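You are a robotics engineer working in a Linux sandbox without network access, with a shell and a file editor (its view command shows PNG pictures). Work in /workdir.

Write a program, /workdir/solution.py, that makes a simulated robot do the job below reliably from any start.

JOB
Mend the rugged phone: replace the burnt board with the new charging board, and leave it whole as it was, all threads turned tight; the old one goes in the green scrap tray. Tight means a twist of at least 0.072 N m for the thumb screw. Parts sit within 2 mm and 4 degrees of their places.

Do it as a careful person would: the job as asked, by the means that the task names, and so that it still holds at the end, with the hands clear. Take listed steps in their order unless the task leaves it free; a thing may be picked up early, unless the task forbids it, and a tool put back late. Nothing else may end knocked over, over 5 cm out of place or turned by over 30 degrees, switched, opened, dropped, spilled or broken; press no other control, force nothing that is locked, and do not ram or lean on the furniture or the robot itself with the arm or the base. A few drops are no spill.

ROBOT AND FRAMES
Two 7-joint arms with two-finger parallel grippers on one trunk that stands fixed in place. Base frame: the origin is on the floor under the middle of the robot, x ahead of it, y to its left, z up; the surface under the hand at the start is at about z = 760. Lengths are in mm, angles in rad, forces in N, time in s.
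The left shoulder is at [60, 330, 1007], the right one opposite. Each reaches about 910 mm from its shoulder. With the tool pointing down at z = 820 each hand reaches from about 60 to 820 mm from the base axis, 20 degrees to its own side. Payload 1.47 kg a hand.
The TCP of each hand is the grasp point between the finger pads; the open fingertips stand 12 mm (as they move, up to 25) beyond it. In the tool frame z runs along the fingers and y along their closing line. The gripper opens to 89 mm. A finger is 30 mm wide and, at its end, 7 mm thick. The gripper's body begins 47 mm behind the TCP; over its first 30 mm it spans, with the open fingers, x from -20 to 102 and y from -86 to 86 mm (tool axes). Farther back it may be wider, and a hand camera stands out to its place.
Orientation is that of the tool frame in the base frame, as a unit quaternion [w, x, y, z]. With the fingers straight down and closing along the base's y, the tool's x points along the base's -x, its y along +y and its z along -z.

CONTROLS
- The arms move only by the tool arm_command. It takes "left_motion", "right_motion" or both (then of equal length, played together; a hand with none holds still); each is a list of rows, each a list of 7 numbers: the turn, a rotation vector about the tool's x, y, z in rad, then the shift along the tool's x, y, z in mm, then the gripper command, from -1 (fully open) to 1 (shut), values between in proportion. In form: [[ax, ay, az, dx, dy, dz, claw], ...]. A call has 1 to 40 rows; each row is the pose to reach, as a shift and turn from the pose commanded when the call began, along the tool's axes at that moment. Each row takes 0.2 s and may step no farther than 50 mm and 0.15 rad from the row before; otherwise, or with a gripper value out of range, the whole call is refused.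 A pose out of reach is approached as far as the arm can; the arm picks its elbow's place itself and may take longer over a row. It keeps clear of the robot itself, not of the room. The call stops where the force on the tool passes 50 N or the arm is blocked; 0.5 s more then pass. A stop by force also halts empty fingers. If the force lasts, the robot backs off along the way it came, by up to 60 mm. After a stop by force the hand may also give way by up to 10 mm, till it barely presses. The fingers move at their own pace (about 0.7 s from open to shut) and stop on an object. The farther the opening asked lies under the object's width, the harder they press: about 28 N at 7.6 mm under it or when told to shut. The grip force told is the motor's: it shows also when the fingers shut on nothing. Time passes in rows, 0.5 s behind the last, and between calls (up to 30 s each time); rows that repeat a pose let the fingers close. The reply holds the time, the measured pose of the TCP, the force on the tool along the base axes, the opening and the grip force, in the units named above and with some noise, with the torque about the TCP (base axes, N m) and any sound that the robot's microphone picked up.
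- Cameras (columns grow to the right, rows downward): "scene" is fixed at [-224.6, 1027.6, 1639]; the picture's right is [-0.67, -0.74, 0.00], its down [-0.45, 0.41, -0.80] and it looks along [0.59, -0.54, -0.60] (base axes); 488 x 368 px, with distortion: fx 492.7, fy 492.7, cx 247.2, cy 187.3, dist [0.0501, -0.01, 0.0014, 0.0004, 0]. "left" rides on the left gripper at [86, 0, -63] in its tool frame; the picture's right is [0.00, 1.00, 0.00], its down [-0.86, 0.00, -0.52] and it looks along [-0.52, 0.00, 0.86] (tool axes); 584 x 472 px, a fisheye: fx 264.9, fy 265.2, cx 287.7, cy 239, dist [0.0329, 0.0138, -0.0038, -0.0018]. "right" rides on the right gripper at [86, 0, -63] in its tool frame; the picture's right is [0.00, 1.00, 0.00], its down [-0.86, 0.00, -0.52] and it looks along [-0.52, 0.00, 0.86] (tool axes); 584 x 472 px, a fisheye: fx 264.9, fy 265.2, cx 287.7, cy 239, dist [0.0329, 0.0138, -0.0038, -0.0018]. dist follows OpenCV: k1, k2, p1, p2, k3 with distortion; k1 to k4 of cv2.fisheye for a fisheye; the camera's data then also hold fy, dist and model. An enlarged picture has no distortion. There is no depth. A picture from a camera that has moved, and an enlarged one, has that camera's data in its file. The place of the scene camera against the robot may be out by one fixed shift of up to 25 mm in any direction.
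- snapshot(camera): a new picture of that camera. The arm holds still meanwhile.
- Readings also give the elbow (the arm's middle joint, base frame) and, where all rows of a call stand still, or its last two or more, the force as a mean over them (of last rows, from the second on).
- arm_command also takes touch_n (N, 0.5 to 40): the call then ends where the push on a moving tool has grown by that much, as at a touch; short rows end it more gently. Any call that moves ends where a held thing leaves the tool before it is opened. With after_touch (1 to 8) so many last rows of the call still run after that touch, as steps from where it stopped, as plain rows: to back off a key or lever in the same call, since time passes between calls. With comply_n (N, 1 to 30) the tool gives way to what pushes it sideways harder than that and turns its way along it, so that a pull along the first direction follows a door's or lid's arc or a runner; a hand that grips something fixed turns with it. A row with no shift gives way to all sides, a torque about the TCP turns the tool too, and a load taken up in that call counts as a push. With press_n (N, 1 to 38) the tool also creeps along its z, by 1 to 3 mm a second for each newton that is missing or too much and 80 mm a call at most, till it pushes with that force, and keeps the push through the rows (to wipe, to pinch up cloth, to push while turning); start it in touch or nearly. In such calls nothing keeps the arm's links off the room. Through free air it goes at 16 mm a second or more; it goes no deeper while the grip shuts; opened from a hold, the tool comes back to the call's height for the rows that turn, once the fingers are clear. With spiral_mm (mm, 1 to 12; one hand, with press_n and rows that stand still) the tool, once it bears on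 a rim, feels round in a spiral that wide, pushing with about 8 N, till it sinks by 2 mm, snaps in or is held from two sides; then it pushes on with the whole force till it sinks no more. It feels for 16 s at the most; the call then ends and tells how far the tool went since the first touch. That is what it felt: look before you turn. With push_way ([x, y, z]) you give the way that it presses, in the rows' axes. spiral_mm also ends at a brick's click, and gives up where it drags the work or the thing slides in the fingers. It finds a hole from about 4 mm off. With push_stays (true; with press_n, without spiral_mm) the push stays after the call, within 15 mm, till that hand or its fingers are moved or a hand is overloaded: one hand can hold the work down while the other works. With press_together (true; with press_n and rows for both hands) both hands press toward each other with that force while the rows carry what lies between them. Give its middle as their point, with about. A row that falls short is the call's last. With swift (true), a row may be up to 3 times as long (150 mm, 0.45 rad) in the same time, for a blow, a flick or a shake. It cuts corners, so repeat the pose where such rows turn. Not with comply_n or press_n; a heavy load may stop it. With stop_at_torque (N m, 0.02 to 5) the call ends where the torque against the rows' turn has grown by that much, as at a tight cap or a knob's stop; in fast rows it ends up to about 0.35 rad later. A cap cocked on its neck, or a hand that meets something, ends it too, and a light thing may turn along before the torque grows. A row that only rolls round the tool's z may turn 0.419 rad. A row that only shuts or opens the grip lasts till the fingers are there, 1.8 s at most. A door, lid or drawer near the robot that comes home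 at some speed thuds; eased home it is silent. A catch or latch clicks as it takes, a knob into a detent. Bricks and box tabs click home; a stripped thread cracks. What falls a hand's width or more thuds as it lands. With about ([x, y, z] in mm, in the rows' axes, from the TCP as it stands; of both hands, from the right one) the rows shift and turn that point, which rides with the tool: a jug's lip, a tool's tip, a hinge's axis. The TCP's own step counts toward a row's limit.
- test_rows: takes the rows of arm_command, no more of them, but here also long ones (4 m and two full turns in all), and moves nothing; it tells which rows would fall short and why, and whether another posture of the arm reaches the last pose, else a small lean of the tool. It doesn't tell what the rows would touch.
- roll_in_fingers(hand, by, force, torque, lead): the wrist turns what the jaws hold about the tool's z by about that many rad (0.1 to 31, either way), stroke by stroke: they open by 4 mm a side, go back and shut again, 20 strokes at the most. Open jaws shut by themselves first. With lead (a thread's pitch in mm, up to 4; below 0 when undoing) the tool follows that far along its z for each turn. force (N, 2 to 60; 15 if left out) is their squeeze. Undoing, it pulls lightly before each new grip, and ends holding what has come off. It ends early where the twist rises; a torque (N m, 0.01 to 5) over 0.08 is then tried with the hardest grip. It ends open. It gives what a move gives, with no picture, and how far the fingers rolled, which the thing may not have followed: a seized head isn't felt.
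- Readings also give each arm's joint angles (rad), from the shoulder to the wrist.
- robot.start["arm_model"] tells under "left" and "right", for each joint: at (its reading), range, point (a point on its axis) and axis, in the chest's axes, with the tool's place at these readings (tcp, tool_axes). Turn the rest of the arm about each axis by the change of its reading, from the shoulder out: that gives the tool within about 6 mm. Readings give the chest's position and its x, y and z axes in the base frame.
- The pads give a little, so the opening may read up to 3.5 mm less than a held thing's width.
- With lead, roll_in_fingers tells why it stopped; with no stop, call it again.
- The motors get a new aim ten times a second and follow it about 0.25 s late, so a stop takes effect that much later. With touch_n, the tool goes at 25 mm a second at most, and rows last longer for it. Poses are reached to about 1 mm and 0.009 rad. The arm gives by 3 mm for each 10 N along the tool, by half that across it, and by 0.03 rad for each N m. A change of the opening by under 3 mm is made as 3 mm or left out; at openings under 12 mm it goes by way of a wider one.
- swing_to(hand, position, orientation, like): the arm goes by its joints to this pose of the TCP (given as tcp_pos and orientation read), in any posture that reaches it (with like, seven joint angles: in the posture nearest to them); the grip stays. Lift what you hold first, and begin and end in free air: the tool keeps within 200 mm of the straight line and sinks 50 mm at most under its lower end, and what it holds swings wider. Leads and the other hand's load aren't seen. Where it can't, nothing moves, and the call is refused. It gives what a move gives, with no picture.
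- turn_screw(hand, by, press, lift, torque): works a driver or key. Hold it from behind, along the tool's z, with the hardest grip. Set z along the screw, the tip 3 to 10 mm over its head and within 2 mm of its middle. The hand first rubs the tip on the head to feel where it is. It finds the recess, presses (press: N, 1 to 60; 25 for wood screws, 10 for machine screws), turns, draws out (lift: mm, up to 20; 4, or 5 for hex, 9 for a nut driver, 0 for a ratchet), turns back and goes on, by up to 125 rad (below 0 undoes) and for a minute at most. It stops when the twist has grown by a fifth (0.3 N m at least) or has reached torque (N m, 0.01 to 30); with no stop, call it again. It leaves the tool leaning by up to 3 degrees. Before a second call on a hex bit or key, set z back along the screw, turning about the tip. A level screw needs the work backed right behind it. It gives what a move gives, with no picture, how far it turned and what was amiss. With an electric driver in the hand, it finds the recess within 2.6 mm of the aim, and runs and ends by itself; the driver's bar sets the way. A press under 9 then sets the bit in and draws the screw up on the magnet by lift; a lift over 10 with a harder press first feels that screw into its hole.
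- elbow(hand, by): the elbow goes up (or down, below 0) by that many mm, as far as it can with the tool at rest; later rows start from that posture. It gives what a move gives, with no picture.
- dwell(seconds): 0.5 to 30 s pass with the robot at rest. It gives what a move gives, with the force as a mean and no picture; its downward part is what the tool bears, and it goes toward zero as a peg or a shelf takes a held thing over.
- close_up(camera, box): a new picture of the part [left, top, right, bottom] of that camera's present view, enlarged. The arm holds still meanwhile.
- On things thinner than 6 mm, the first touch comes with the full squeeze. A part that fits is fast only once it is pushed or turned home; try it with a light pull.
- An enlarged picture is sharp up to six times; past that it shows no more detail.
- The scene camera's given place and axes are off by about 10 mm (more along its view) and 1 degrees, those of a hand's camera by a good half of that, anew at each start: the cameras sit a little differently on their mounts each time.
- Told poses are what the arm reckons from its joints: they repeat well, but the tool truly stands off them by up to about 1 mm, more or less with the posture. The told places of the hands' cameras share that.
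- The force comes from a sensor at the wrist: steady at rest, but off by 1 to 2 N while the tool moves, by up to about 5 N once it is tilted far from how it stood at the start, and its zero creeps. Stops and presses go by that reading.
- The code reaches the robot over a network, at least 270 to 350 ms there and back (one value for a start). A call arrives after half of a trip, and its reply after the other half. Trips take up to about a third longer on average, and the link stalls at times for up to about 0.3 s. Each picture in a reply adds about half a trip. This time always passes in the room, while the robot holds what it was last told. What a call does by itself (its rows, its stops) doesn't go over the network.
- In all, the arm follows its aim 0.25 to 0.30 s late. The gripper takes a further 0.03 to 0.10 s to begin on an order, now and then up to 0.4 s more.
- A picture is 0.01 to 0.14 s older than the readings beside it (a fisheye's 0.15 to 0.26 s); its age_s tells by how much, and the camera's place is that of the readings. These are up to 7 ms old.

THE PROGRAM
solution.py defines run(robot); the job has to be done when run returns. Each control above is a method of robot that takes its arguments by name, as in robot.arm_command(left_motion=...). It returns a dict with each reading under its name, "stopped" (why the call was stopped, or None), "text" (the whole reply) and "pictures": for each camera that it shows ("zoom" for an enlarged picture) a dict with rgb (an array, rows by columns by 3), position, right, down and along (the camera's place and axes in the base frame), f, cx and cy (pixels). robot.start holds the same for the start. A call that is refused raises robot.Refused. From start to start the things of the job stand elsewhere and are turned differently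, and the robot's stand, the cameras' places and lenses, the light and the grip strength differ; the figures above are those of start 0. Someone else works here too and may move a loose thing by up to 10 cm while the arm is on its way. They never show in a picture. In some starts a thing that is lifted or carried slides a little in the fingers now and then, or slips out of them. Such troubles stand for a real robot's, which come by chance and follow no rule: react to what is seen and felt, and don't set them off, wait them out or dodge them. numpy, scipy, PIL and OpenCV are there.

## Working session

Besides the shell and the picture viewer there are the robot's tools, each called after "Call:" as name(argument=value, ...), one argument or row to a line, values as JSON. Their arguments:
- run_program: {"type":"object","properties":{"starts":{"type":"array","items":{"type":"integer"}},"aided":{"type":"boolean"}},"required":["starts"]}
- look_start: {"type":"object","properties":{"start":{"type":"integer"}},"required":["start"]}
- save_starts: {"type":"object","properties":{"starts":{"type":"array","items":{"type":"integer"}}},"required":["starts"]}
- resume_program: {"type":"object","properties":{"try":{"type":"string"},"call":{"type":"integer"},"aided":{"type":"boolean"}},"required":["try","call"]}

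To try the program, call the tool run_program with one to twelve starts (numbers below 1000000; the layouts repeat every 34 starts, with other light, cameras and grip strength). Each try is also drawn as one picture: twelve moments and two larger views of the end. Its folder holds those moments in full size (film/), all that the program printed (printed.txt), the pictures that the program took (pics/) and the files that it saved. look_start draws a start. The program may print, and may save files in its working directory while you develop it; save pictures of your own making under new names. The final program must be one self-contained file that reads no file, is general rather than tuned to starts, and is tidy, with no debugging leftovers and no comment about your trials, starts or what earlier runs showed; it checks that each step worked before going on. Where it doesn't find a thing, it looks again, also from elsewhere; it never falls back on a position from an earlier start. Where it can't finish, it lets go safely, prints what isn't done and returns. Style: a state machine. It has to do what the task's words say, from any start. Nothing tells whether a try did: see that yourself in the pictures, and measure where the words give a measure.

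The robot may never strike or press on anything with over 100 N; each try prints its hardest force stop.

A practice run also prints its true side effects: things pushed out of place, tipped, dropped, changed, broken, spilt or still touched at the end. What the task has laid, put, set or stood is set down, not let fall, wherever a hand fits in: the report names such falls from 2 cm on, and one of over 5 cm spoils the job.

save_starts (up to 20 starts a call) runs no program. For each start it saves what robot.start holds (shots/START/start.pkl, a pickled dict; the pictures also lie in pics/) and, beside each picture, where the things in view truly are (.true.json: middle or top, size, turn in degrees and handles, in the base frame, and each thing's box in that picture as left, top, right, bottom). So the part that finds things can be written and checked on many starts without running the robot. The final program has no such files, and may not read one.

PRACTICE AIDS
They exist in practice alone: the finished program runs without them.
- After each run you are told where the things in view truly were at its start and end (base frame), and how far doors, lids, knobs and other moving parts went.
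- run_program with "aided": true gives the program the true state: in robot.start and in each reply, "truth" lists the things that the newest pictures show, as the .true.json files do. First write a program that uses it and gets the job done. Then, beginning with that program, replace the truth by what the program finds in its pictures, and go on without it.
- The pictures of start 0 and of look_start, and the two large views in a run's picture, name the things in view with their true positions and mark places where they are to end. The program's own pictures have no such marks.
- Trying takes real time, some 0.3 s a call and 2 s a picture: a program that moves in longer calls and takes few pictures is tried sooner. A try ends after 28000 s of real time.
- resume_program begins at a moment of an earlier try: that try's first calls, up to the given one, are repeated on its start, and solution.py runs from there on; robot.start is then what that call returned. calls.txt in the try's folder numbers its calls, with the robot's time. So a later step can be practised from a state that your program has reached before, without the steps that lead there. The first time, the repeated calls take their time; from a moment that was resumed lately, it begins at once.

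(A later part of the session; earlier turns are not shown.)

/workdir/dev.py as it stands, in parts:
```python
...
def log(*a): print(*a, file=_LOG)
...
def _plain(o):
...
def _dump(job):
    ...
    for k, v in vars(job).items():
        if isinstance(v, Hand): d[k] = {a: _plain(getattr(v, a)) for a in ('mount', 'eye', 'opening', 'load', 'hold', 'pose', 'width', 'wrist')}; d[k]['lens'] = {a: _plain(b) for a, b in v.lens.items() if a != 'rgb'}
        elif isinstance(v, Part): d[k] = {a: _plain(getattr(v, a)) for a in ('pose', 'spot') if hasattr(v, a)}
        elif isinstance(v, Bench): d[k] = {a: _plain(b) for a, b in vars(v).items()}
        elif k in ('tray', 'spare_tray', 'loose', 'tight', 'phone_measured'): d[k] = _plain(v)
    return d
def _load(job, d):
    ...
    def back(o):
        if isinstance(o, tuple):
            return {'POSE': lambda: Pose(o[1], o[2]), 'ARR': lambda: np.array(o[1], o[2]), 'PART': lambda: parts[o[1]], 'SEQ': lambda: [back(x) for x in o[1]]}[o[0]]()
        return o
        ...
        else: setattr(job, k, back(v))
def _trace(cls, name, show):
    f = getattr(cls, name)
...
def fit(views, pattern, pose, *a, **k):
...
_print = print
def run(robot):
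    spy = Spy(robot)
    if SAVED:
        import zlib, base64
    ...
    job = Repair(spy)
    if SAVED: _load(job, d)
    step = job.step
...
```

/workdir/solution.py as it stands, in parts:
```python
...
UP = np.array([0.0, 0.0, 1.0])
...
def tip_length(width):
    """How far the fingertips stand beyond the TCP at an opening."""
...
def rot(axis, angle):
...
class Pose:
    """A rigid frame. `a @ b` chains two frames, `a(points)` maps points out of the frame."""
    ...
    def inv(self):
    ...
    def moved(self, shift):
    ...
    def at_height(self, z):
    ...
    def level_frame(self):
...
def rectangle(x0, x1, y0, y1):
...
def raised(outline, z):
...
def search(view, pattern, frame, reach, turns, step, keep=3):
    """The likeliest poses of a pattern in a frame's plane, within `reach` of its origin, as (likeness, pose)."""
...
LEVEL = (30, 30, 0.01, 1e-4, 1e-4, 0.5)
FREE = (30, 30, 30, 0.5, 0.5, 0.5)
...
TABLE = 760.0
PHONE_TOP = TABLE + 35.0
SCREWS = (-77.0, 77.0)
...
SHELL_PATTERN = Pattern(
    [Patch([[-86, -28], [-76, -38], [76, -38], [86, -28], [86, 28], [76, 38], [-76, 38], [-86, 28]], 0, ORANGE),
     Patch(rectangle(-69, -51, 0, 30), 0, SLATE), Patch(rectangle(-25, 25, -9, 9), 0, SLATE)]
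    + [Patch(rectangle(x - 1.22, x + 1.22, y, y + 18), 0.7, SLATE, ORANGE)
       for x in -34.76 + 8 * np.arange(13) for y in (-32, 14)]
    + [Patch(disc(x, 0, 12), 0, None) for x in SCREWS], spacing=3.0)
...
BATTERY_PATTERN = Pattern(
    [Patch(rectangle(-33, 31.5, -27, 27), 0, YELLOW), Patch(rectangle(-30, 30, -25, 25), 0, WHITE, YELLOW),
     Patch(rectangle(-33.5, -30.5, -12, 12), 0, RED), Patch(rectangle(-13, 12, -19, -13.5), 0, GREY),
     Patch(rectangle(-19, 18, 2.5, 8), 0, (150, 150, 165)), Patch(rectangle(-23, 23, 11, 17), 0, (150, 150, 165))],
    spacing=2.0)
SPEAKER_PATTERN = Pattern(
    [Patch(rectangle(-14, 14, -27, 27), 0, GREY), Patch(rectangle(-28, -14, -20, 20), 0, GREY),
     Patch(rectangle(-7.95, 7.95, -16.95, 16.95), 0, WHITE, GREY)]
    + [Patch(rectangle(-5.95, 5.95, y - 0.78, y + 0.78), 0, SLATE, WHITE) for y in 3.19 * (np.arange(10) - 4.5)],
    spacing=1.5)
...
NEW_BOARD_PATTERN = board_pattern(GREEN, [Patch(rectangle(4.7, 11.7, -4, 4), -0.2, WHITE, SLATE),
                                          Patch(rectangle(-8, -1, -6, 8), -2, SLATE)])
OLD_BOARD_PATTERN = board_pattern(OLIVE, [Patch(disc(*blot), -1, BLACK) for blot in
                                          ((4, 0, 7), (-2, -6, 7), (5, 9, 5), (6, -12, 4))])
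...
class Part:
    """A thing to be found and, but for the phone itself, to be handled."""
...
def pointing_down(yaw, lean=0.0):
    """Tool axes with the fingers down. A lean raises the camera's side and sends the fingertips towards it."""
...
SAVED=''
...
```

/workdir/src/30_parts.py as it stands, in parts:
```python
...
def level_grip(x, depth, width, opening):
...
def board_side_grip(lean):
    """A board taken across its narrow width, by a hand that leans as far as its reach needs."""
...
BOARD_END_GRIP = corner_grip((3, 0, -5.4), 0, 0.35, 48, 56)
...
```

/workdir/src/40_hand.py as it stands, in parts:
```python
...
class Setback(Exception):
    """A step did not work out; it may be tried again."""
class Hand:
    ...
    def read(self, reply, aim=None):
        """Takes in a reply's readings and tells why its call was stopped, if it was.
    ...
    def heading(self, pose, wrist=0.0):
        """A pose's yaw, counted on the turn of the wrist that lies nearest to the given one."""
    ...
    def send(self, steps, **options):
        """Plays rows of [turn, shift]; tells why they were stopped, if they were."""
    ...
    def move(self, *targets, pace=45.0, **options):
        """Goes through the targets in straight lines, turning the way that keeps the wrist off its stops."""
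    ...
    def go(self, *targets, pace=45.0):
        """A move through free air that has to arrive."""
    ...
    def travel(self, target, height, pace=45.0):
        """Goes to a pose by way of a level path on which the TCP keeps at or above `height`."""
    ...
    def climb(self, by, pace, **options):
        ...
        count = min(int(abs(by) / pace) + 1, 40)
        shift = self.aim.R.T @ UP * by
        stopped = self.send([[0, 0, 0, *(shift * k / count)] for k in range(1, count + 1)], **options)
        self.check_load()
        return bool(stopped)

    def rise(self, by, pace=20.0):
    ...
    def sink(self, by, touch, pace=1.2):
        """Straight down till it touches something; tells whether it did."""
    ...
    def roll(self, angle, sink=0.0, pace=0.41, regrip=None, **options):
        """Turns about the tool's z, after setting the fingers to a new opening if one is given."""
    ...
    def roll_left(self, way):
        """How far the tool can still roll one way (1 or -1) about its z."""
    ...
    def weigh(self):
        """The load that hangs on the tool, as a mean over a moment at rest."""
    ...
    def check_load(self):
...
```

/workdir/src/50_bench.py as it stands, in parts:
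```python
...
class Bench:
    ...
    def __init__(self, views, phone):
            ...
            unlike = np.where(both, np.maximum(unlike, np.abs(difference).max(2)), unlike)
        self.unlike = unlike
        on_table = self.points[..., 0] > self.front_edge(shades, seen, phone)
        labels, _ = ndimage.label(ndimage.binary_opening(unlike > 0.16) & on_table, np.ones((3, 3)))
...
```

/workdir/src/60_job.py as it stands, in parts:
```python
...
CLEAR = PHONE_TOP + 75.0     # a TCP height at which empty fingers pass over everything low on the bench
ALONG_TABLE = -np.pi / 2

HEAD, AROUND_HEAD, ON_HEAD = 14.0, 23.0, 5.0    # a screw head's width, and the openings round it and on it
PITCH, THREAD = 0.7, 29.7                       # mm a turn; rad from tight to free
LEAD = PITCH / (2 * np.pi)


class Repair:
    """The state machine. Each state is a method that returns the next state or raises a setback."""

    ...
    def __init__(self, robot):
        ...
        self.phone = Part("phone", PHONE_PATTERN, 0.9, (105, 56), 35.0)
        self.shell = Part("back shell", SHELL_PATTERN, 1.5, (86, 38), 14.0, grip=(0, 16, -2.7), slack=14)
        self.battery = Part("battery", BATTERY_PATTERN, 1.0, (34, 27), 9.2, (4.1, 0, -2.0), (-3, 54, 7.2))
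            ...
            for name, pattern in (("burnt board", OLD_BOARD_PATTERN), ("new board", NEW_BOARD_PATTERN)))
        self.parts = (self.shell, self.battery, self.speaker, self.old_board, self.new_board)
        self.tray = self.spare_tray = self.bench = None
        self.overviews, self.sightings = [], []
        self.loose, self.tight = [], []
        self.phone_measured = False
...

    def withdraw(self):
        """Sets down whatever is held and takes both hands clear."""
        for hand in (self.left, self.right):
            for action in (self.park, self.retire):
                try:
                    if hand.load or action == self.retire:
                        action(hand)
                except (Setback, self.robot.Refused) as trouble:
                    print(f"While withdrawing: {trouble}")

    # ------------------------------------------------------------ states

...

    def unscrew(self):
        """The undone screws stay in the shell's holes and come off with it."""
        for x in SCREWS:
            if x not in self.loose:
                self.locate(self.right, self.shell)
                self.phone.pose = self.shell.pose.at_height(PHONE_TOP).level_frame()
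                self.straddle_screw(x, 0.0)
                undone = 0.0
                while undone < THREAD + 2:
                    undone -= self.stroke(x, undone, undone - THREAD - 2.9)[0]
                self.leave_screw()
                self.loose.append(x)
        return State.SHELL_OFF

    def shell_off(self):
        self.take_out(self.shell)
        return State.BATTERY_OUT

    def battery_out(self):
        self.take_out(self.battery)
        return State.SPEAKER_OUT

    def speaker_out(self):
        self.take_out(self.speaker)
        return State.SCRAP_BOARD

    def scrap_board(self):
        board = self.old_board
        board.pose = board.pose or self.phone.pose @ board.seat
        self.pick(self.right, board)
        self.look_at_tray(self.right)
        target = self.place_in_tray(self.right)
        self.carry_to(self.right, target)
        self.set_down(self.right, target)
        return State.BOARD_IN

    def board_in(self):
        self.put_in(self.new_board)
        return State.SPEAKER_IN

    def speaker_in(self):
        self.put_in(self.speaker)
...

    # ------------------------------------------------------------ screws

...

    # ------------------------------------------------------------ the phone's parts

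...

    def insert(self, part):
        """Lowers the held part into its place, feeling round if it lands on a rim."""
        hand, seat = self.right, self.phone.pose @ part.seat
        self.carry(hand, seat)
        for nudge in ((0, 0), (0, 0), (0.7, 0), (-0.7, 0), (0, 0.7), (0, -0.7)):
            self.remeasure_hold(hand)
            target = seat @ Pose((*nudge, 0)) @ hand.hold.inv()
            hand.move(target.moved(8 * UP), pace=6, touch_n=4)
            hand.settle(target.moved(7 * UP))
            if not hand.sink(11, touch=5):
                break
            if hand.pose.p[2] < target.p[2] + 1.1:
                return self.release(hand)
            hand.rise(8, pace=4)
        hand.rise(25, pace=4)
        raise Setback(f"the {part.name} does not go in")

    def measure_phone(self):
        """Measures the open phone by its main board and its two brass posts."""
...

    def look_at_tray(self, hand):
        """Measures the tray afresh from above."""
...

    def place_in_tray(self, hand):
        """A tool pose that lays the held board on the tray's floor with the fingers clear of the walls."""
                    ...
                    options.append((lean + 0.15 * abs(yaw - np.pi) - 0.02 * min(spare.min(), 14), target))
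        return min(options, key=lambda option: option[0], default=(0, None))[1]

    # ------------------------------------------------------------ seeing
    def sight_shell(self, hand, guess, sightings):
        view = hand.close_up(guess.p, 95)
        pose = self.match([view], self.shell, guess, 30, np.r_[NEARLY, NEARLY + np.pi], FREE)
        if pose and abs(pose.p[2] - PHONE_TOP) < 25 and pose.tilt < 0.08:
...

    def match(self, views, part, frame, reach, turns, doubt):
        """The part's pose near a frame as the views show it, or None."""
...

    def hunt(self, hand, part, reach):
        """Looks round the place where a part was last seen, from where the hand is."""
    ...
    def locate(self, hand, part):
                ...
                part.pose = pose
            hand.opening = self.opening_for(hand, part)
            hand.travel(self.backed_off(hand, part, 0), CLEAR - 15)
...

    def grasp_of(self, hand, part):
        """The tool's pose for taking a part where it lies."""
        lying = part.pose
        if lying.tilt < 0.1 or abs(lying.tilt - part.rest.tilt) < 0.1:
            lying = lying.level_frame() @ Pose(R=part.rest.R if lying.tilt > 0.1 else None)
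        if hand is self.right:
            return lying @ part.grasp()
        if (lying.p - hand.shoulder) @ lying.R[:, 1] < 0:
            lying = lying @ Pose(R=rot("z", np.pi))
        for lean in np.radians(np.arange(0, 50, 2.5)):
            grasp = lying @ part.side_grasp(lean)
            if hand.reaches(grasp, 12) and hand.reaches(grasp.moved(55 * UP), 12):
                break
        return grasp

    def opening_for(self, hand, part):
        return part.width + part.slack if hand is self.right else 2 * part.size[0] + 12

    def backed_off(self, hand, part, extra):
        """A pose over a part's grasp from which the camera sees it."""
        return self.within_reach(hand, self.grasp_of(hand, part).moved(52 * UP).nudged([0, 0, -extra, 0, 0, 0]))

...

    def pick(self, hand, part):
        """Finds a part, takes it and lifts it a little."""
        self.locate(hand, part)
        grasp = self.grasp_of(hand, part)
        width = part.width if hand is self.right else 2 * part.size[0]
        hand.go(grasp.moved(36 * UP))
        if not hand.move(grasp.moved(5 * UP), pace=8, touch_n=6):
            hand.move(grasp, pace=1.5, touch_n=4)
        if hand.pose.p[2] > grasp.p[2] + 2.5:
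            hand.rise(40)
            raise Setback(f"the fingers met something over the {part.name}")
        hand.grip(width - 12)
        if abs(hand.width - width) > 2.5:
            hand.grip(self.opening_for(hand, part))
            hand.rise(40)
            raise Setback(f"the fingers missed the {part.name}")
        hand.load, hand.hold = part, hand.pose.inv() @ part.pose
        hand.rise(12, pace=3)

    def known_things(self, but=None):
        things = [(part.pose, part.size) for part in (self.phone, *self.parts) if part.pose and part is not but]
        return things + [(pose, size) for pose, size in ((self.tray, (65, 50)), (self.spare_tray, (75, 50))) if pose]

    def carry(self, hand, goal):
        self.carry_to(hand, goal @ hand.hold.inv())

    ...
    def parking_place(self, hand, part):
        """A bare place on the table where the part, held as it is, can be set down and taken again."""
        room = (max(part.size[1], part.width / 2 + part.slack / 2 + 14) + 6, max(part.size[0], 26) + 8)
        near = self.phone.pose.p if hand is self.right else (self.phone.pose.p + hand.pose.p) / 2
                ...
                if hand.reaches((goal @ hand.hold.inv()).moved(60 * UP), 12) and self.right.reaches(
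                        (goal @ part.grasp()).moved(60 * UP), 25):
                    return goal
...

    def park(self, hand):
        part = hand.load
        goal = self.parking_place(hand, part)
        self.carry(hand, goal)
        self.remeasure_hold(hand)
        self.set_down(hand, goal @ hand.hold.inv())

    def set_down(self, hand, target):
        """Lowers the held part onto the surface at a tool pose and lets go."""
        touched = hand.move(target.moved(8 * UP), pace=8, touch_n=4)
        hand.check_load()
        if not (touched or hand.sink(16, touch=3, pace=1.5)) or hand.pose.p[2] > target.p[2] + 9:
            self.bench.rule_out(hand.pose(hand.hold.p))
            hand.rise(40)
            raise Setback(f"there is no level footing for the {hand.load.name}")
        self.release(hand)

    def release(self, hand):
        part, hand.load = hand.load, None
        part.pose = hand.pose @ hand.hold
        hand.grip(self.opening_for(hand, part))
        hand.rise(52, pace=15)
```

```bash
cd /workdir && python3 - <<'E'
def sub(f,a,b,n=1):
    s=open(f).read(); assert s.count(a)>=1,(f,a); open(f,'w').write(s.replace(a,b,n))
sub('src/40_hand.py','''        shift = self.aim.R.T @ UP * by
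        stopped = self.send([[0, 0, 0, *(shift * k / count)] for k in range(1, count + 1)], **options)
''','''        start, readings, shift = self.aim, self.readings, self.aim.R.T @ UP * by
        stopped = self.send([[0, 0, 0, *(shift * k / count)] for k in range(1, count + 1)], **options)
        if stopped and np.linalg.norm((self.pose.p - start.p)[:2]) < 2:
            self.aim, self.readings = start.at_height(self.pose.p[2]), readings
''')
sub('src/50_bench.py','        self.unlike = unlike\n','')
f='src/60_job.py'
s=open(f).read()
def between(a,b,new):
    global s
    i=s.index(a); j=s.index(b,i) if b else len(s); s=s[:i]+new+s[j:]
between('HEAD, AROUND_HEAD','class Repair','''HEAD, AROUND_HEAD, ON_HEAD = 14.0, 23.0, 5.0    # a screw head's width, and the openings round it and on it
PITCH, THREAD = 0.7, 32.0                       # mm a turn; rad from tight to free
LEAD = PITCH / (2 * np.pi)
TIGHT = 0.1                                     # N m


''')
between('        self.shell = Part(','        self.parts =','''        self.shell = Part("back shell", SHELL_PATTERN, 1.5, (86, 38), 14.0, (0, 0, 0), level_grip(0, -2.7, 16, 30),
                          repeat=8.0)
        self.battery = Part("battery", BATTERY_PATTERN, 1.0, (34, 27), 9.2, (4.1, 0, -2.0), level_grip(-3, 7.2, 54, 64))
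        self.speaker = Part("speaker", SPEAKER_PATTERN, 0.5, (30, 27), 12.0, (56, 0, -2.1), level_grip(0, 4.8, 54, 64),
                            rest=Pose((0, 0, 8.8), rot("y", 0.21)))
        self.old_board = Part("burnt board", OLD_BOARD_PATTERN, 0.6, (12, 24), 6.0, (56, 0, -8.2), BOARD_END_GRIP)
        self.new_board = Part("new board", NEW_BOARD_PATTERN, 0.6, (12, 24), 6.0, (56, 0, -8.2), BOARD_END_GRIP)
''')
between('        self.loose, self.tight','    def run(','''        self.undone = {x: 0.0 for x in SCREWS}      # how far each screw is turned back from tight
        self.free, self.tight = set(), set()
        self.scrapper = self.right                  # the hand that takes the burnt board to the tray
        self.phone_measured = False

''')
between('    def withdraw(','    # ------------------------------------------------------------ states','''    def withdraw(self):
        """Sets down whatever is held, if need be right where it is, and takes both hands clear."""
        for hand in (self.left, self.right):
            for action in (self.park, self.let_down, self.retire):
                try:
                    if bool(hand.load) != (action == self.retire):
                        action(hand)
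                except (Setback, self.robot.Refused) as trouble:
                    print(f"While withdrawing: {trouble}")

''')
between('    def unscrew(','    def battery_out(','''    def unscrew(self):
        """The undone screws stay in the shell's holes and come off with it."""
        hand = self.right
        for x in sorted(set(SCREWS) - self.free):
            self.straddle_screw(x)
            while self.undone[x] < THREAD - 1:
                self.stroke(x, -THREAD)
            idle = hand.weigh()
            self.stroke(x, -THREAD)
            hand.rise(2, pace=1)
            pull = hand.weigh() - idle
            hand.sink(2, touch=2, pace=1)
            self.leave_screw()
            if pull > 0.8:
                raise Setback("a screw is still in its thread")
            self.free.add(x)
            self.undone[x] = THREAD
        return State.SHELL_OFF

    def shell_off(self):
        hand = self.right
        if self.pick(hand, self.shell) > 1.6:
            self.let_down(hand)
            self.free.clear()
            return State.UNSCREW
        self.park(hand)
        return State.BATTERY_OUT

''')
between('    def scrap_board(','    def board_in(','''    def scrap_board(self):
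        board, hand = self.old_board, self.scrapper
        board.pose = board.pose or self.phone.pose @ board.seat
        self.retire(self.right if hand is self.left else self.left)
        self.locate(hand, board)
        if not self.in_tray(board):
            self.take(hand, board)
            self.set_down(hand, self.carry_to_tray(hand))
            self.locate(hand, board)
            if not self.in_tray(board):
                raise Setback("the burnt board does not lie in the tray")
        self.retire(self.left)
        return State.BOARD_IN

''')
between('    # ------------------------------------------------------------ screws',"    # ------------------------------------------------------------ the phone's parts",'''    def tighten(self):
        hand = self.right
        for x in sorted(set(SCREWS) - self.tight):
            self.straddle_screw(x)
            while self.undone[x] > 7 and not self.stroke(x, self.undone[x] - 6, stop_at_torque=0.05):
                pass
            hand.roll(hand.roll_left(-1), regrip=AROUND_HEAD)
            reply = self.robot.roll_in_fingers(hand=hand.side, by=16.0, torque=TIGHT, lead=PITCH)
            print(reply["text"])
            hand.read(reply)
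            self.leave_screw()
            self.tight.add(x)
        return State.DONE

    # ------------------------------------------------------------ screws

    def screw_grip(self, x):
        """Where the TCP belongs on a screw."""
        return self.phone.pose((x, 0, tip_length(HEAD) + 2.2 + LEAD * np.clip(self.undone[x], 0, THREAD)))

    def straddle_screw(self, x):
        hand = self.right
        self.locate(hand, self.shell)
        self.phone.pose = self.shell.pose.at_height(PHONE_TOP).level_frame()
        hand.opening = AROUND_HEAD
        grip = Pose(self.screw_grip(x), pointing_down(self.phone.pose.yaw))
        hand.travel(grip.moved(22 * UP), grip.p[2] + 22)
        if hand.move(grip, pace=4, touch_n=4):
            hand.rise(40)
            raise Setback("the fingers met something over a screw")

    def stroke(self, x, angle, **options):
        """Winds the wrist back and turns a screw by up to an angle (above 0 does it up); tells if it was stopped."""
        hand, way = self.right, np.sign(angle)
        hand.roll(hand.roll_left(-way), regrip=AROUND_HEAD)
        before = hand.heading(hand.aim, hand.wrist)
        grip = Pose(self.screw_grip(x), pointing_down(before))
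        error = grip.inv() @ hand.aim
        if np.linalg.norm(error.p) > 0.45 or error.angle > 0.008:
            hand.move(grip, pace=5)
        angle = way * min(abs(angle), abs(hand.roll_left(way)))
        stopped = hand.roll(angle, LEAD * angle, regrip=ON_HEAD, **options)
        if abs(hand.width - HEAD) > 2.5:
            self.leave_screw()
            raise Setback("the fingers missed a screw")
        self.undone[x] -= before - hand.heading(hand.pose, hand.wrist)
        return bool(stopped)

    def leave_screw(self):
        self.right.grip(AROUND_HEAD)
        self.right.rise(24)

''')
between('    def insert(','    def measure_phone(','''    def insert(self, part):
        """Lowers the held part into its place, feeling round if it lands on a rim."""
        hand, seat = self.right, self.phone.pose @ part.seat
        self.carry(hand, seat)
        for nudge in NUDGES:
            if not any(nudge):
                self.remeasure_hold(hand)
            target = seat @ Pose((*nudge, 0)) @ hand.hold.inv()
            hand.move(target.at_height(max(hand.aim.p[2], target.p[2] + 4)), pace=1)
            if not hand.sink(hand.aim.p[2] - target.p[2] + 3.5, touch=5):
                break
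            if hand.pose.p[2] < target.p[2] + 1.1:
                return self.release(hand, seat)
            hand.rise(3, pace=3)
        hand.rise(25, pace=4)
        raise Setback(f"the {part.name} does not go in")

''')
s=s.replace('ALONG_TABLE = -np.pi / 2\n','''ALONG_TABLE = -np.pi / 2
NUDGES = ((0, 0), (0, 0), (0.6, 0), (-0.6, 0), (0, 0.6), (0, -0.6), (0, 0), (0.6, 0.6), (-0.6, -0.6), (0.6, -0.6),
          (-0.6, 0.6), (1.2, 0), (-1.2, 0))
''')
between('    def look_at_tray(','    def place_in_tray(','''    def in_tray(self, board):
        corners = (self.tray.inv() @ board.pose)(raised(rectangle(-12, 12, -24, 24), 0))
        return (np.abs(corners[:, :2]) < TRAY_ROOM + 7).all() and corners[:, 2].max() < -5

    def carry_to_tray(self, hand):
        """Carries the held board over the tray, which is measured afresh there; gives the pose to lay it down."""
        target = self.place_in_tray(hand)
        for _ in range(3):
            self.carry_to(hand, target)
            self.remeasure_hold(hand)
            self.look_at_tray(hand)
            before, target = target, self.place_in_tray(hand)
            if np.linalg.norm(target.p - before.p) < 30:
                self.carry_to(hand, target)
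                return target
        raise Setback("the scrap tray does not stay in its place")

    def look_at_tray(self, hand):
        for higher, reach in ((0, 30), (70, 130), (110, 200)):
            if higher:
                hand.go(self.within_reach(hand, hand.aim.moved(higher * UP)), pace=30)
            tray = find_tray(hand.snapshot(), self.tray.p, reach)
            if tray:
                self.tray = tray
                return
        raise Setback("the scrap tray is not in sight")

''')
s=s.replace('''        return min(options, key=lambda option: option[0], default=(0, None))[1]
''','''        if not options:
            self.scrapper = self.left if hand is self.right else self.right
            raise Setback(f"the scrap tray is beyond the {hand.side} hand's reach")
        return min(options, key=lambda option: option[0])[1]
''')
between('    def match(','    def hunt(','''    def match(self, view, part, frame, reach, turns, doubt):
        """The part's pose near a frame as a view shows it, or None."""
        reaches = part.grain * np.array([2, 1.3, 0.8, 0.5])
        guesses = search(view, part.pattern, frame, reach, turns, part.grain, keep=2)
        fits = [fit([view], part.pattern, guess, doubt, reaches)
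                for likeness, guess in guesses if likeness > max(0.45, 0.85 * guesses[0][0])]
        if fits and part.repeat:
            best = max(fits, key=lambda result: result[1])[0]
            fits += [fit([view], part.pattern, best @ Pose((x, 0, 0)), doubt, reaches[2:])
                     for x in (-part.repeat, part.repeat)]
        pose, agreement = max(fits, key=lambda result: result[1], default=(None, 0))
        return pose if agreement > 0.7 else None

    def measure(self, hand, part, expected, doubt=FREE, reach=8.0):
        """The part's pose near the expected one, or None. It is truest if the part lies in the expected plane."""
        view = hand.close_up(expected.p, part.pattern.radius + reach)
        pose = self.match(view, part, expected, reach, NEARLY, doubt)
        if pose:
            offset = expected.inv() @ pose
            if abs(offset.p[2]) < 1.2 and offset.tilt < np.clip(1.2 / max(part.size), 0.02, 0.06):
                return fit([view], part.pattern, expected @ offset.level_frame().at_height(0), LEVEL, (1.2, 0.6))[0]
        return pose

''')
s=s.replace('self.match([view],','self.match(view,')
between('    def grasp_of(','    def backed_off(','''    def grasp_of(self, hand, part):
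        """The tool's pose for taking a part where it lies, and the grip."""
        lying = part.pose
        if lying.tilt < 0.1 or abs(lying.tilt - part.rest.tilt) < 0.1:
            lying = lying.level_frame() @ Pose(R=part.rest.R if lying.tilt > 0.1 else None)
        if hand is self.right:
            return lying @ part.grip.pose, part.grip
        half_turn = Pose(R=rot("z", np.pi if (lying.p - hand.shoulder) @ lying.R[:, 1] < 0 else 0))
        for lean in np.radians(np.arange(0, 50, 2.5)):
            grip = board_side_grip(lean)
            grasp = lying @ half_turn @ grip.pose
            if hand.reaches(grasp, 12) and hand.reaches(grasp.moved(55 * UP), 12):
                break
        return grasp, grip

''')
s=s.replace('self.grasp_of(hand, part).moved(52','self.grasp_of(hand, part)[0].moved(52')
s=s.replace('hand.opening = self.opening_for(hand, part)','hand.opening = self.grasp_of(hand, part)[1].opening')
between('    def pick(','    def known_things(','''    def pick(self, hand, part):
        self.locate(hand, part)
        return self.take(hand, part)

    def take(self, hand, part):
        """Takes a part that was just measured, lifts it a little and tells its weight."""
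        grasp, grip = self.grasp_of(hand, part)
        hand.go(grasp.moved(36 * UP))
        idle = -hand.force[2]
        if not hand.move(grasp.moved(5 * UP), pace=8, touch_n=6):
            hand.sink(5, touch=4, pace=1.5)
        if hand.pose.p[2] > grasp.p[2] + 2.5:
            hand.rise(40)
            raise Setback(f"the fingers met something over the {part.name}")
        hand.grip(grip.width - 12)
        if abs(hand.width - grip.width) > 2.5:
            hand.grip(grip.opening)
            hand.rise(40)
            raise Setback(f"the fingers missed the {part.name}")
        hold = hand.pose.inv() @ part.pose
        hand.load, hand.held_by, hand.hold = part, grip, Pose(hold.p * (1, 0, 1), hold.R)
        hand.rise(12, pace=3)
        return -hand.force[2] - idle

''')
s=s.replace('''        room = (max(part.size[1], part.width / 2 + part.slack / 2 + 14) + 6, max(part.size[0], 26) + 8)''','''        room = (max(part.size[1], part.grip.opening / 2 + 14) + 6, max(part.size[0], 26) + 8)''')
s=s.replace('(goal @ part.grasp()).moved','(goal @ part.grip.pose).moved')
between('    def park(',None,'''    def park(self, hand):
        goal = self.parking_place(hand, hand.load)
        self.carry(hand, goal)
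        self.remeasure_hold(hand)
        self.set_down(hand, goal @ hand.hold.inv(), goal)

    def set_down(self, hand, target, goal=None):
        """Lowers the held part onto the surface at a tool pose and lets go."""
        touched = hand.move(target.moved(8 * UP), pace=8, touch_n=4)
        hand.check_load()
        if not (touched or hand.sink(16, touch=3, pace=1.5)) or hand.pose.p[2] > target.p[2] + 9:
            self.bench.rule_out(hand.pose(hand.hold.p))
            hand.rise(40)
            raise Setback(f"there is no level footing for the {hand.load.name}")
        self.release(hand, goal or hand.pose @ hand.hold)

    def let_down(self, hand):
        """Lowers the held part onto whatever is under it and lets go."""
        if not hand.sink(hand.pose.p[2] - TABLE, touch=4, pace=4):
            raise Setback(f"there is nothing under the {hand.load.name}")
        self.release(hand, hand.pose @ hand.hold)

    def release(self, hand, place):
        hand.load.pose, hand.load = place, None
        hand.grip(hand.held_by.opening)
        hand.rise(52, pace=15)
''')
open(f,'w').write(s)
open('src/90_run.py','w').write('def run(robot):\n    Repair(robot).run()\n')
sub('dev.py',"('mount', 'eye', 'opening', 'load', 'hold', 'pose', 'width', 'wrist')","('mount', 'eye', 'opening', 'load', 'hold', 'pose', 'width', 'wrist', 'aim', 'readings', 'force')")
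sub('dev.py',"elif k in ('tray', 'spare_tray', 'loose', 'tight', 'phone_measured'): d[k] = _plain(v)","elif k in ('tray', 'spare_tray', 'free', 'tight', 'phone_measured'): d[k] = _plain(v)\n        elif k == 'undone': d[k] = ('RAW', {a: float(b) for a, b in v.items()})")
sub('dev.py',"        if isinstance(v, Hand): d[k]","        if k == 'scrapper': continue\n        if isinstance(v, Hand): d[k]")
sub('dev.py',"return {'POSE':","return {'RAW': lambda: o[1], 'POSE':")
sub('dev.py',"Mz %.2f","Mz %.3f")
sub('dev.py',"def _trace(","""def _fix(job):
    for h in (job.left, job.right):
        if h.load: h.held_by = h.load.grip if h is job.right else board_side_grip(0)
def _trace(""")
sub('dev.py',"if SAVED: _load(job, d)","if SAVED: _load(job, d); _fix(job)")
E
python3 build.py dev && python3 -m pyflakes solution.py 2>&1 | head
```

```text
1388 lines
python3.13: No module named pyflakes
```

Call:
run_program(
  starts=[0,21],
  aided=true,
)

```text
start 0: the program ran to its end; ended at 436 s after 194 calls; force stops 0; side effects: none; picture: runs/013_start0/film.png
truly, at the start (base frame, mm): phone holder middle [541.0, -2.0, 769.0], turned -64.0 degrees; rugged phone middle [541.0, -2.0, 783.0], turned -64.0 degrees; charging board middle [676.0, 279.0, 774.0], turned -82.0 degrees; back shell middle [541.0, -2.0, 794.0], turned -64.0 degrees; thumb screw middle [507.0, 67.0, 797.0], turned -64.0 degrees; thumb screw middle [575.0, -71.0, 797.0], turned -64.0 degrees; green scrap tray top [490.0, 213.0, 764.0], turned -95.0 degrees; scrap tray middle [490.0, 213.0, 772.0], turned -95.0 degrees; red cloth middle [609.0, -368.0, 786.0], its own corners [[618.0, -289.0, 762.0], [630.0, -373.0, 775.0], [559.0, -437.0, 760.0], [539.0, -471.0, 812.0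]], 22% lying open; screw dish middle [715.0, -225.0, 767.0], turned -90.0 degrees; spare part tray middle [675.0, 243.0, 767.0], turned -82.0 degrees
truly, at the end (base frame, mm): phone holder middle [541.0, -2.0, 769.0], turned -64.0 degrees; rugged phone middle [542.0, -2.0, 783.0], turned -64.0 degrees; charging board middle [645.0, 113.0, 763.0], turned -90.0 degrees; speaker box middle [614.0, -189.0, 764.0], turned -90.0 degrees; thick battery middle [529.0, -202.0, 764.0], turned -90.0 degrees; back shell middle [699.0, -66.0, 778.0], turned -90.0 degrees; thumb screw middle [699.0, 11.0, 782.0], turned -103.0 degrees; thumb screw middle [699.0, -143.0, 781.0], turned -116.0 degrees; burnt board middle [497.0, -318.0, 763.0], turned -90.0 degrees; green scrap tray top [490.0, 213.0, 764.0], turned -95.0 degrees; scrap tray middle [490.0, 213.0, 772.0], turned -95.0 degrees; red cloth middle [609.0, -368.0, 786.0], its own corners [[618.0, -289.0, 762.0], [630.0, -373.0, 775.0], [559.0, -437.0, 760.0], [539.0, -471.0, 812.0]], 22% lying open; rugged phone leaflet middle [631.0, 590.0, 893.0], turned -85.0 degrees
truly, parts that move: wallet flap turns from 178 (shut) to 0 (open) degrees: 0 at the start, 0 to 0 on the way, 0 at the end; temperature dial turns from 0 (shut) to 120 (open) degrees: 0 at the start, 0 to 0 on the way, 0 at the end; warming plate switch turns from -12 (shut) to 12 (open) degrees: -12 at the start, -12 to -12 on the way, -12 at the end; charger switch turns from -12 (shut) to 12 (open) degrees: -12 at the start, -12 to -12 on the way, -12 at the end; battery clip turns from 0 (shut) to 100 (open) degrees: -0 at the start, -0 to -0 on the way, -0 at the end; tweezer leg turns from 0 (shut) to 3 (open) degrees: -0 at the start, -0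 to -0 on the way, -0 at the end
While putting the burnt board in the scrap tray: the right hand did not get there (it fell short)
While putting the burnt board in the scrap tray: the right hand did not get there (it fell short)
While putting the burnt board in the scrap tray: the right hand did not get there (it fell short)
While putting the burnt board in the scrap tray: the right hand did not get there (it fell short)
While putting the burnt board in the scrap tray: the right hand did not get there (it fell short)
Not done: putting the burnt board in the scrap tray; fitting the new board; fitting the speaker; fitting the battery; fitting the back shell; tightening the thumb screws

start 21: the program ran to its end; ended at 416 s after 198 calls; force stops 0; side effects: none; picture: runs/013_start21/film.png
truly, at the start (base frame, mm): phone holder middle [718.0, -281.0, 769.0], turned -99.0 degrees; rugged phone middle [718.0, -281.0, 783.0], turned -99.0 degrees; charging board middle [867.0, 127.0, 774.0], turned -99.0 degrees; back shell middle [718.0, -281.0, 794.0], turned -99.0 degrees; thumb screw middle [730.0, -205.0, 797.0], turned -99.0 degrees; thumb screw middle [705.0, -358.0, 797.0], turned -99.0 degrees; green scrap tray top [652.0, 74.0, 764.0], turned -109.0 degrees; scrap tray middle [652.0, 74.0, 772.0], turned -109.0 degrees
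truly, at the end (base frame, mm): phone holder middle [718.0, -282.0, 769.0], turned -99.0 degrees; rugged phone middle [718.0, -282.0, 783.0], turned -99.0 degrees; charging board middle [769.0, -78.0, 763.0], turned -118.0 degrees; speaker box middle [622.0, -552.0, 764.0], turned -89.0 degrees; thick battery middle [633.0, -484.0, 764.0], turned -90.0 degrees; back shell middle [610.0, -201.0, 773.0], turned -90.0 degrees; thumb screw middle [610.0, -124.0, 776.0], turned -116.0 degrees; thumb screw middle [610.0, -278.0, 776.0], turned -141.0 degrees; burnt board middle [742.0, -17.0, 763.0], turned -119.0 degrees; green scrap tray top [652.0, 74.0, 764.0], turned -109.0 degrees
truly, parts that move: temperature dial turns from 0 (shut) to 120 (open) degrees: 0 at the start, 0 to 0 on the way, 0 at the end; warming plate switch turns from -12 (shut) to 12 (open) degrees: -12 at the start, -12 to -12 on the way, -12 at the end; wallet flap turns from 178 (shut) to 0 (open) degrees: 0 at the start, 0 to 0 on the way, 0 at the end; charger switch turns from -12 (shut) to 12 (open) degrees: -12 at the start, -12 to -12 on the way, -12 at the end; tweezer leg turns from 0 (shut) to 3 (open) degrees: -0 at the start, -0 to -0 on the way, -0 at the end; battery clip turns from 0 (shut) to 100 (open) degrees: -0 at the start, -0 to -0 on the way, -0 at the end
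While putting the burnt board in the scrap tray: the right hand did not get there (it fell short)
While putting the burnt board in the scrap tray: the right hand did not get there (it fell short)
While putting the burnt board in the scrap tray: the right hand did not get there (it fell short)
While putting the burnt board in the scrap tray: the right hand did not get there (it fell short)
While putting the burnt board in the scrap tray: the right hand did not get there (it fell short)
Not done: putting the burnt board in the scrap tray; fitting the new board; fitting the speaker; fitting the battery; fitting the back shell; tightening the thumb screws
```

```bash
cd /workdir && cat > lg.sh <<'E'
#!/bin/bash
# lg.sh RUN from_state [n lines]
awk -v s="$2" 'index($0,s){f=1} f' runs/$1/log.txt | grep -v "spare part\|leaflet\|charger\|dish\|battery clip\|phone holder" | sed -e 's/  */ /g' -e 's/\[ /[/g' -e 's/ \]/]/g' -e 's/-0\. /0 /g' -e 's/\b0\. /0 /g' -e 's/F was asked; the.*/TOUCH/' -e "s/{'touch_n': \([0-9]*\)}/T\1/" -e 's/(right hand)//' | cut -c1-${4:-200} | head -${3:-60}
E
chmod +x lg.sh; grep "STATE\|SETBACK" runs/013_start0/log.txt | head -14; ./lg.sh 013_start0 "STATE SHELL_OFF" 125
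```

```text
STATE SURVEY after call 0
STATE CALIBRATE after call 11
STATE FETCH_BOARD after call 18
STATE UNSCREW after call 33
STATE SHELL_OFF after call 83
STATE BATTERY_OUT after call 96
STATE SPEAKER_OUT after call 109
STATE SCRAP_BOARD after call 122
SETBACK Setback the right hand did not get there (it fell short)
STATE SCRAP_BOARD after call 130
SETBACK Setback the right hand did not get there (it fell short)
STATE SCRAP_BOARD after call 144
SETBACK Setback the right hand did not get there (it fell short)
STATE SCRAP_BOARD after call 158
STATE SHELL_OFF after call 83
 #84 t226 r 14r[0 0 1.73 -12.25 75.73 -24.5 0.32] -> [541.9, -2.5, 875.4] F[-0.4, -0.1, 0.2] Mz -0.010 w30.0/0 j7 -0.79 
 #85 close_up [132, 51, 434, 353]
 fit [541.96 -1.72 794.97] yaw -63.84 tilt 0.07 0.99
 fit [541.96 -1.72 794.97] yaw -63.84 tilt 0.07 0.99
 fit [538.44 5.43 794.9] yaw -63.84 tilt 0.11 0.86
 fit [545.49 -8.91 794.96] yaw -63.86 tilt 0.11 0.88
 fit [541.95 -1.71 795.] yaw -63.84 tilt 0.00 0.99
 #86 t228 r 1r[0 0 0 0.36 0.18 16.07 0.32] -> [541.7, -1.8, 858.8] F[-0.3, 0.0, 0.3] Mz 0.000 w30.0/0 j7 -0.79 
 #87 t230 r 4r[0 0 0 0 0.05 30.97 0.32] T6 -> [542.0, -1.9, 827.2] F[-0.4, 0.1, 0.2] Mz -0.010 w30.0/0 j7 -0.78 
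 #88 t232 r 4r[0 0 0 0 0 5. 0.32] T4 -> [541.8, -1.8, 823.1] F[-0.2, 0.0, 0.6] Mz 0.000 w30.0/0 j7 -0.78 
 #89 t233 r 1r[0 0 0 0 0 0 0.91] -> [541.7, -1.8, 822.8] F[-0.3, 0.0, 0.4] Mz -0.010 w15.9/28 j7 -0.77 
 #90 t235 r 5r[0 0 0 -0.01 0.01 -12. 0.91] -> [542.1, -1.5, 834.8] F[-0.3, -0.1, -0.4] Mz -0.010 w15.9/28 j7 -0.78 
 TRUE back shell [542.0, -2.0, 806.0] -64.0 0
 TRUE thumb screw [508.0, 68.0, 809.0] -77.0 0
 TRUE thumb screw [576.0, -71.0, 809.0] -90.0 0
 #91 t238 r 8r[0 0 0.45 -126.74 111.46 -46.76 0.91] -> [697.5, -66.2, 881.3] F[-0.4, 0.1, -0.5] Mz -0.010 w15.9/28 j7 -0.82 
 TRUE back shell [697.0, -66.0, 852.0] -90.0 0
 TRUE thumb screw [697.0, 11.0, 856.0] -103.0 0
 TRUE thumb screw [698.0, -143.0, 855.0] -116.0 0
 #92 close_up [77, 14, 487, 424]
 TRUE speaker box [563.0, -45.0, 787.0] -64.0 0
 TRUE thick battery [543.0, -5.0, 788.0] -64.0 0
 TRUE back shell [698.0, -66.0, 853.0] -90.0 0
 TRUE thumb screw [698.0, 11.0, 856.0] -103.0 0
 TRUE thumb screw [698.0, -143.0, 856.0] -116.0 0
 TRUE burnt board [566.0, -52.0, 784.0] -64.0 0
 fit [698.12 -65.77 853.87] yaw -89.85 tilt 0.46 0.99
 fit [698.11 -65.77 853.87] yaw -89.85 tilt 0.46 0.99
 fit [698.09 -57.84 853.91] yaw -89.87 tilt 0.18 0.70
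 fit [698.12 -73.8 853.94] yaw -89.90 tilt 0.17 0.80
 fit [698.05 -66.07 853.5] yaw -90.07 tilt 0.23 0.97
 #93 t242 r 9r[0 0 0 0.05 -0.56 71.92 0.91] T4 -> [697.4, -66.1, 810.3] F[-0.3, 0.1, -0.3] Mz 0.000 w15.9/28 j7 -0.77 
 TRUE back shell [697.0, -66.0, 782.0] -90.0 0
 TRUE thumb screw [697.0, 11.0, 785.0] -103.0 0
 TRUE thumb screw [698.0, -143.0, 784.0] -116.0 0
 #94 t244 r 11r[0 0 0 0.02 -0.02 16. 0.91] T3 -> [697.3, -66.0, 807.5] F[-0.1, 0.0, 0.3] Mz 0.000 w15.9/28 j7 -0.77 stopped in row 4 : TOUCH
 TRUE back shell [697.0, -66.0, 779.0] -90.0 0
 TRUE thumb screw [697.0, 11.0, 782.0] -103.0 0
 TRUE thumb screw [698.0, -143.0, 782.0] -116.0 0
 #95 t246 r 1r[0 0 0 0 0 0 0.32] -> [697.4, -66.0, 807.5] F[-0.2, -0.1, 0.5] Mz 0.000 w30.0/0 j7 -0.77 
 TRUE back shell [699.0, -66.0, 778.0] -90.0 5
 TRUE thumb screw [699.0, 11.0, 782.0] -103.0 5
 TRUE thumb screw [699.0, -143.0, 781.0] -116.0 5
 #96 t247 r 4r[0 0 0 -0.07 0.07 -52. 0.32] -> [697.1, -66.6, 859.2] F[-0.4, -0.1, 0.1] Mz 0.000 w30.0/0 j7 -0.80 
STATE BATTERY_OUT after call 96
 #97 t250 r 4r[0 0 -0.45 64.1 -154.48 -1.05 -0.44] -> [543.5, -3.0, 860.1] F[-0.3, -0.1, 0.3] Mz -0.010 w64.0/0 j7 -0.80 
 #98 close_up [194, 155, 367, 328]
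 fit [543.8 -5.39 792.42] yaw -63.78 tilt 0.20 1.00
 fit [543.65 -5.04 792.99] yaw -63.84 tilt 0.00 1.00
 #99 t252 r 1r[0 0 0 0.74 0.04 15.99 -0.44] -> [543.0, -2.7, 844.2] F[-0.2, 0.1, 0.4] Mz 0.000 w64.0/0 j7 -0.79 
 #100 t255 r 4r[0 0 0 0.13 -0.08 31.01 -0.44] T6 -> [542.3, -1.8, 812.8] F[-0.3, -0.1, 0.3] Mz 0.010 w64.0/0 j7 -0.78 
 #101 t256 r 4r[0 0 0 0 0 5. -0.44] T4 -> [542.4, -2.1, 808.4] F[-0.3, 0.0, 0.2] Mz 0.000 w64.0/0 j7 -0.77 
 #102 t258 r 1r[0 0 0 0 0 0 0.05] -> [542.2, -2.2, 808.6] F[-1.4, -0.3, 0.6] Mz 0.020 w54.0/28 j7 -0.77 
 TRUE thick battery [543.0, -4.0, 788.0] -64.0 0
 #103 t260 r 5r[0 0 0 -0.02 0 -12. 0.05] -> [542.5, -2.0, 820.0] F[-0.3, -0.1, -0.4] Mz 0.000 w54.0/28 j7 -0.77 
 TRUE thick battery [543.0, -4.0, 800.0] -64.0 0
 #104 t262 r 8r[0 0 0.46 -170.97 -97.93 -7.33 0.05] -> [528.8, -198.6, 827.8] F[-0.3, -0.1, -0.3] Mz 0.000 w54.0/28 j7 -0.52 
 TRUE thick battery [529.0, -201.0, 808.0] -90.0 0
 #105 close_up [160, 175, 404, 419]
 TRUE thick battery [529.0, -202.0, 807.0] -90.0 0
 fit [529.28 -202.42 811.41] yaw -90.29 tilt 0.32 1.00
 fit [529.28 -202.42 811.41] yaw -90.29 tilt 0.32 1.00
 fit [529.52 -201.71 812.19] yaw -90.35 tilt 0.15 0.55
 #106 t265 r 5r[0 0 0 0.03 -0.52 34.99 0.05] T4 -> [528.9, -198.9, 792.1] F[-0.4, 0.0, -0.5] Mz 0.000 w54.0/28 j7 -0.50 
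 TRUE thick battery [529.0, -202.0, 772.0] -90.0 0
 #107 t268 r 11r[0 0 0 0.08 -0.01 16. 0.05] T3 -> [529.3, -199.2, 784.6] F[-0.1, -0.2, 0.6] Mz 0.000 w54.0/28 j7 -0.50 stopped in row 8 : TOUCH
 TRUE thick battery [529.0, -202.0, 764.0] -90.0 0
 #108 t269 r 1r[0 0 0 0 0 0 -0.44] -> [529.2, -199.2, 784.6] F[-0.3, -0.2, 0.4] Mz 0.000 w64.5/0 j7 -0.50 
 #109 t271 r 4r[0 0 0 -0.25 0.04 -52. -0.44] -> [529.2, -199.0, 836.8] F[-0.1, 0.0, 0.4] Mz -0.010 w64.5/0 j7 -0.53 
STATE SPEAKER_OUT after call 109
 #110 t273 r 5r[0 0 -0.45 146.34 37.82 -26.51 -0.44] -> [566.6, -52.9, 863.2] F[-0.1, -0.2, 0.2] Mz -0.010 w64.5/0 j7 -0.88 
 #111 close_up [211, 167, 355, 311]
 fit [567.45 -52.28 792.77] yaw -63.82 tilt 0.10 1.00
 fit [567.41 -52.21 792.9] yaw -63.86 tilt 0.00 1.00
 #112 t275 r 1r[0 0 0 -0.19 0.94 16.12 -0.44] -> [566.9, -52.6, 846.9] F[-0.4, -0.3, 0.6] Mz 0.010 w64.5/0 j7 -0.88 
 #113 t277 r 4r[0 0 0 -0.01 0.12 31.07 -0.44] T6 -> [567.1, -52.6, 815.7] F[-0.4, 0.1, 0.5] Mz 0.010 w64.5/0 j7 -0.86 
 #114 t278 r 4r[0 0 0 -0.01 0 5. -0.44] T4 -> [567.2, -52.9, 810.5] F[-0.5, -0.1, 0.6] Mz 0.000 w64.5/0 j7 -0.86 
 #115 t280 r 1r[0 0 0 0 0 0 0.05] -> [567.1, -52.9, 810.8] F[-1.0, -0.6, 0.8] Mz 0.000 w54.0/28 j7 -0.87 
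 TRUE speaker box [563.0, -45.0, 787.0] -63.0 0
 #116 t282 r 5r[0 0 0 0.03 -0.01 -12. 0.05] -> [567.2, -52.8, 823.0] F[-0.4, -0.1, 0.5] Mz 0.000 w54.0/28 j7 -0.88 
 TRUE speaker box [563.0, -45.0, 799.0] -63.0 0
 #117 t284 r 8r[-0.05 0.21 0.45 -154.77 -24.25 -47.25 0.05] -> [613.8, -201.9, 869.8] F[-0.5, 0.1, 0.2] Mz -0.010 w54.0/27 j7 -0.76 
 TRUE speaker box [613.0, -188.0, 848.0] -89.0 12
 #118 close_up [181, 197, 383, 399]
 TRUE speaker box [613.0, -189.0, 848.0] -89.0 12
 fit [614.18 -196.94 852.11] yaw -89.25 tilt 11.55 1.00
 fit [614.17 -196.61 852.63] yaw -89.51 tilt 12.15 0.98
 #119 t289 r 10r[0 0 0 -17.29 -0.41 73.49 0.05] T4 -> [613.6, -203.4, 794.0] F[-0.5, 0.1, 0.4] Mz 0.000 w54.0/28 j7 -0.75 
 TRUE speaker box [613.0, -189.0, 773.0] -90.0 12
 #120 t292 r 11r[0 0 0 -3.43 0.01 15.63 0.05] T3 -> [613.9, -203.3, 785.9] F[-0.4, 0.1, 0.9] Mz 0.010 w54.0/28 j7 -0.75 stopped in row 8 : TOUCH
 TRUE speaker box [614.0, -189.0, 764.0] -90.0 12
 #121 t293 r 1r[0 0 0 0 0 0 -0.44] -> [613.8, -203.3, 785.8] F[-0.6, 0.0, 0.6] Mz 0.010 w64.0/0 j7 -0.75 
 #122 t295 r 4r[0 0 0 11.14 -0.03 -50.79 -0.44] -> [613.6, -204.1, 837.9] F[-0.3, 0.0, 0.2] Mz 0.000 w64.0/0 j7 -0.76 
STATE SCRAP_BOARD after call 122
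 #123 t297 r 6r[0.13 0.13 -0.43 155.23 -48.06 11.07 -0.26] -> [565.2, -49.5, 859.9] F[-0.6, 0.4, 0.3] Mz 0.020 w55.9/0 j7 -1.00 
 #124 close_up [228, 230, 336, 338]
 fit [566.63 -51.4 786.67] yaw -64.00 tilt 0.30 1.00
 fit [566.63 -51.4 786.67] yaw -64.00 tilt 0.30 1.00
 fit [566.62 -51.36 786.8] yaw -64.05 tilt 0.00 1.00
 #125 t299 r 1r[0 0 0 -4.67 0.55 15.25 -0.26] -> [564.9, -48.6, 844.7] F[-0.5, 0.2, 0.2] Mz 0.020 w55.9/0 j7 -1.00 
 #126 t301 r 4r[0 0 0 -10.67 0.06 29.17 -0.26] T6 -> [565.0, -48.4, 813.1] F[-0.4, 0.1, 0.2] Mz 0.020 w55.9/0 j7 -1.01 
 #127 t303 r 4r[0 0 0 -1.71 0 4.7 -0.26] T4 -> [565.3, -48.9, 808.3] F[-0.6, 0.1, 0.2] Mz 0.010 w55.9/0 j7 -1.01 
 #128 t304 r 1r[0 0 0 0 0 0 0.19] -> [565.1, -48.9, 808.6] F[-1.5, -0.3, 0.8] Mz 0.030 w48.1/28 j7 -1.01 
 #129 t306 r 5r[0 0 0 4.11 -0.01 -11.27 0.19] -> [566.0, -48.3, 820.1] F[-0.6, 0.2, 0.0] Mz 0.010 w48.1/28 j7 -1.01 
 TRUE burnt board [567.0, -51.0, 796.0] -64.0 0
 #130 t310 r 18r[-0.35 -0.22 2. 259.12 42.47 85.79 0.19] -> [513.2, 121.3, 828.3] F[-0.5, 0.0, 0.1] Mz 0.000 w48.1/28 j7 0.71 
 TRUE burnt board [506.0, 116.0, 805.0] -139.0 13
SETBACK Setback the right hand did not get there (it fell short)
STATE SCRAP_BOARD after call 130
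 #131 t314 r 16r[0.2 0.21 -0.83 -295.36 319.18 -39.88 0.19] -> [496.0, -314.9, 830.5] F[-0.8, 0.3, 0.1] Mz -0.010 w48.1/28 j7 -0.82 
 TRUE burnt board [496.0, -318.0, 806.0] -90.0 0
 #132 close_up [203, 240, 361, 398]
 fit [496.5 -318.21 808.82] yaw -90.28 tilt 1.29 1.00
 fit [496.5 -318.21 808.82] yaw -90.28 tilt 1.29 1.00
 fit [496.49 -318.24 808.71] yaw -90.28 tilt 0.28 1.00
 #133 t317 r 5r[0 0 0 -11.65 0.52 32.85 0.19] T4 -> [496.5, -315.0, 796.0] F[-0.5, 0.1, 0.2] Mz 0.010 w48.1/28 j7 -0.84 
 TRUE burnt board [496.0, -318.0, 771.0] -90.0 0
 #134 t319 r 11r[0 0 0 -5.48 0.01 15.03 0.19] T3 -> [496.5, -314.8, 787.7] F[-0.6, 0.1, 0.7] Mz 0.000 w48.1/28 j7 -0.84 stopped in row 8 : TOUCH
 TRUE burnt board [496.0, -318.0, 763.0] -90.0 0
 #135 t321 r 1r[0 0 0 0 0 0 -0.26] -> [496.5, -314.9, 787.7] F[-0.5, 0.2, 0.3] Mz 0.000 w55.9/0 j7 -0.84 
 #136 t322 r 4r[0 0 0 17.85 -0.09 -48.84 -0.26] -> [497.0, -314.2, 839.6] F[-0.6, 0.0, 0.1] Mz -0.010 w55.9/0 j7 -0.82 
 #137 t324 r 1r[0 0 -0.01 -0.18 0.96 0.08 -0.26] -> [497.7, -315.1, 839.4] F[-0.7, 0.2, 0.1] Mz -0.010 w55.9/0 j7 -0.83 
 #138 close_up [228, 229, 337, 338]
 fit [496.73 -317.72 765.55] yaw -90.22 tilt 0.50 1.00
```

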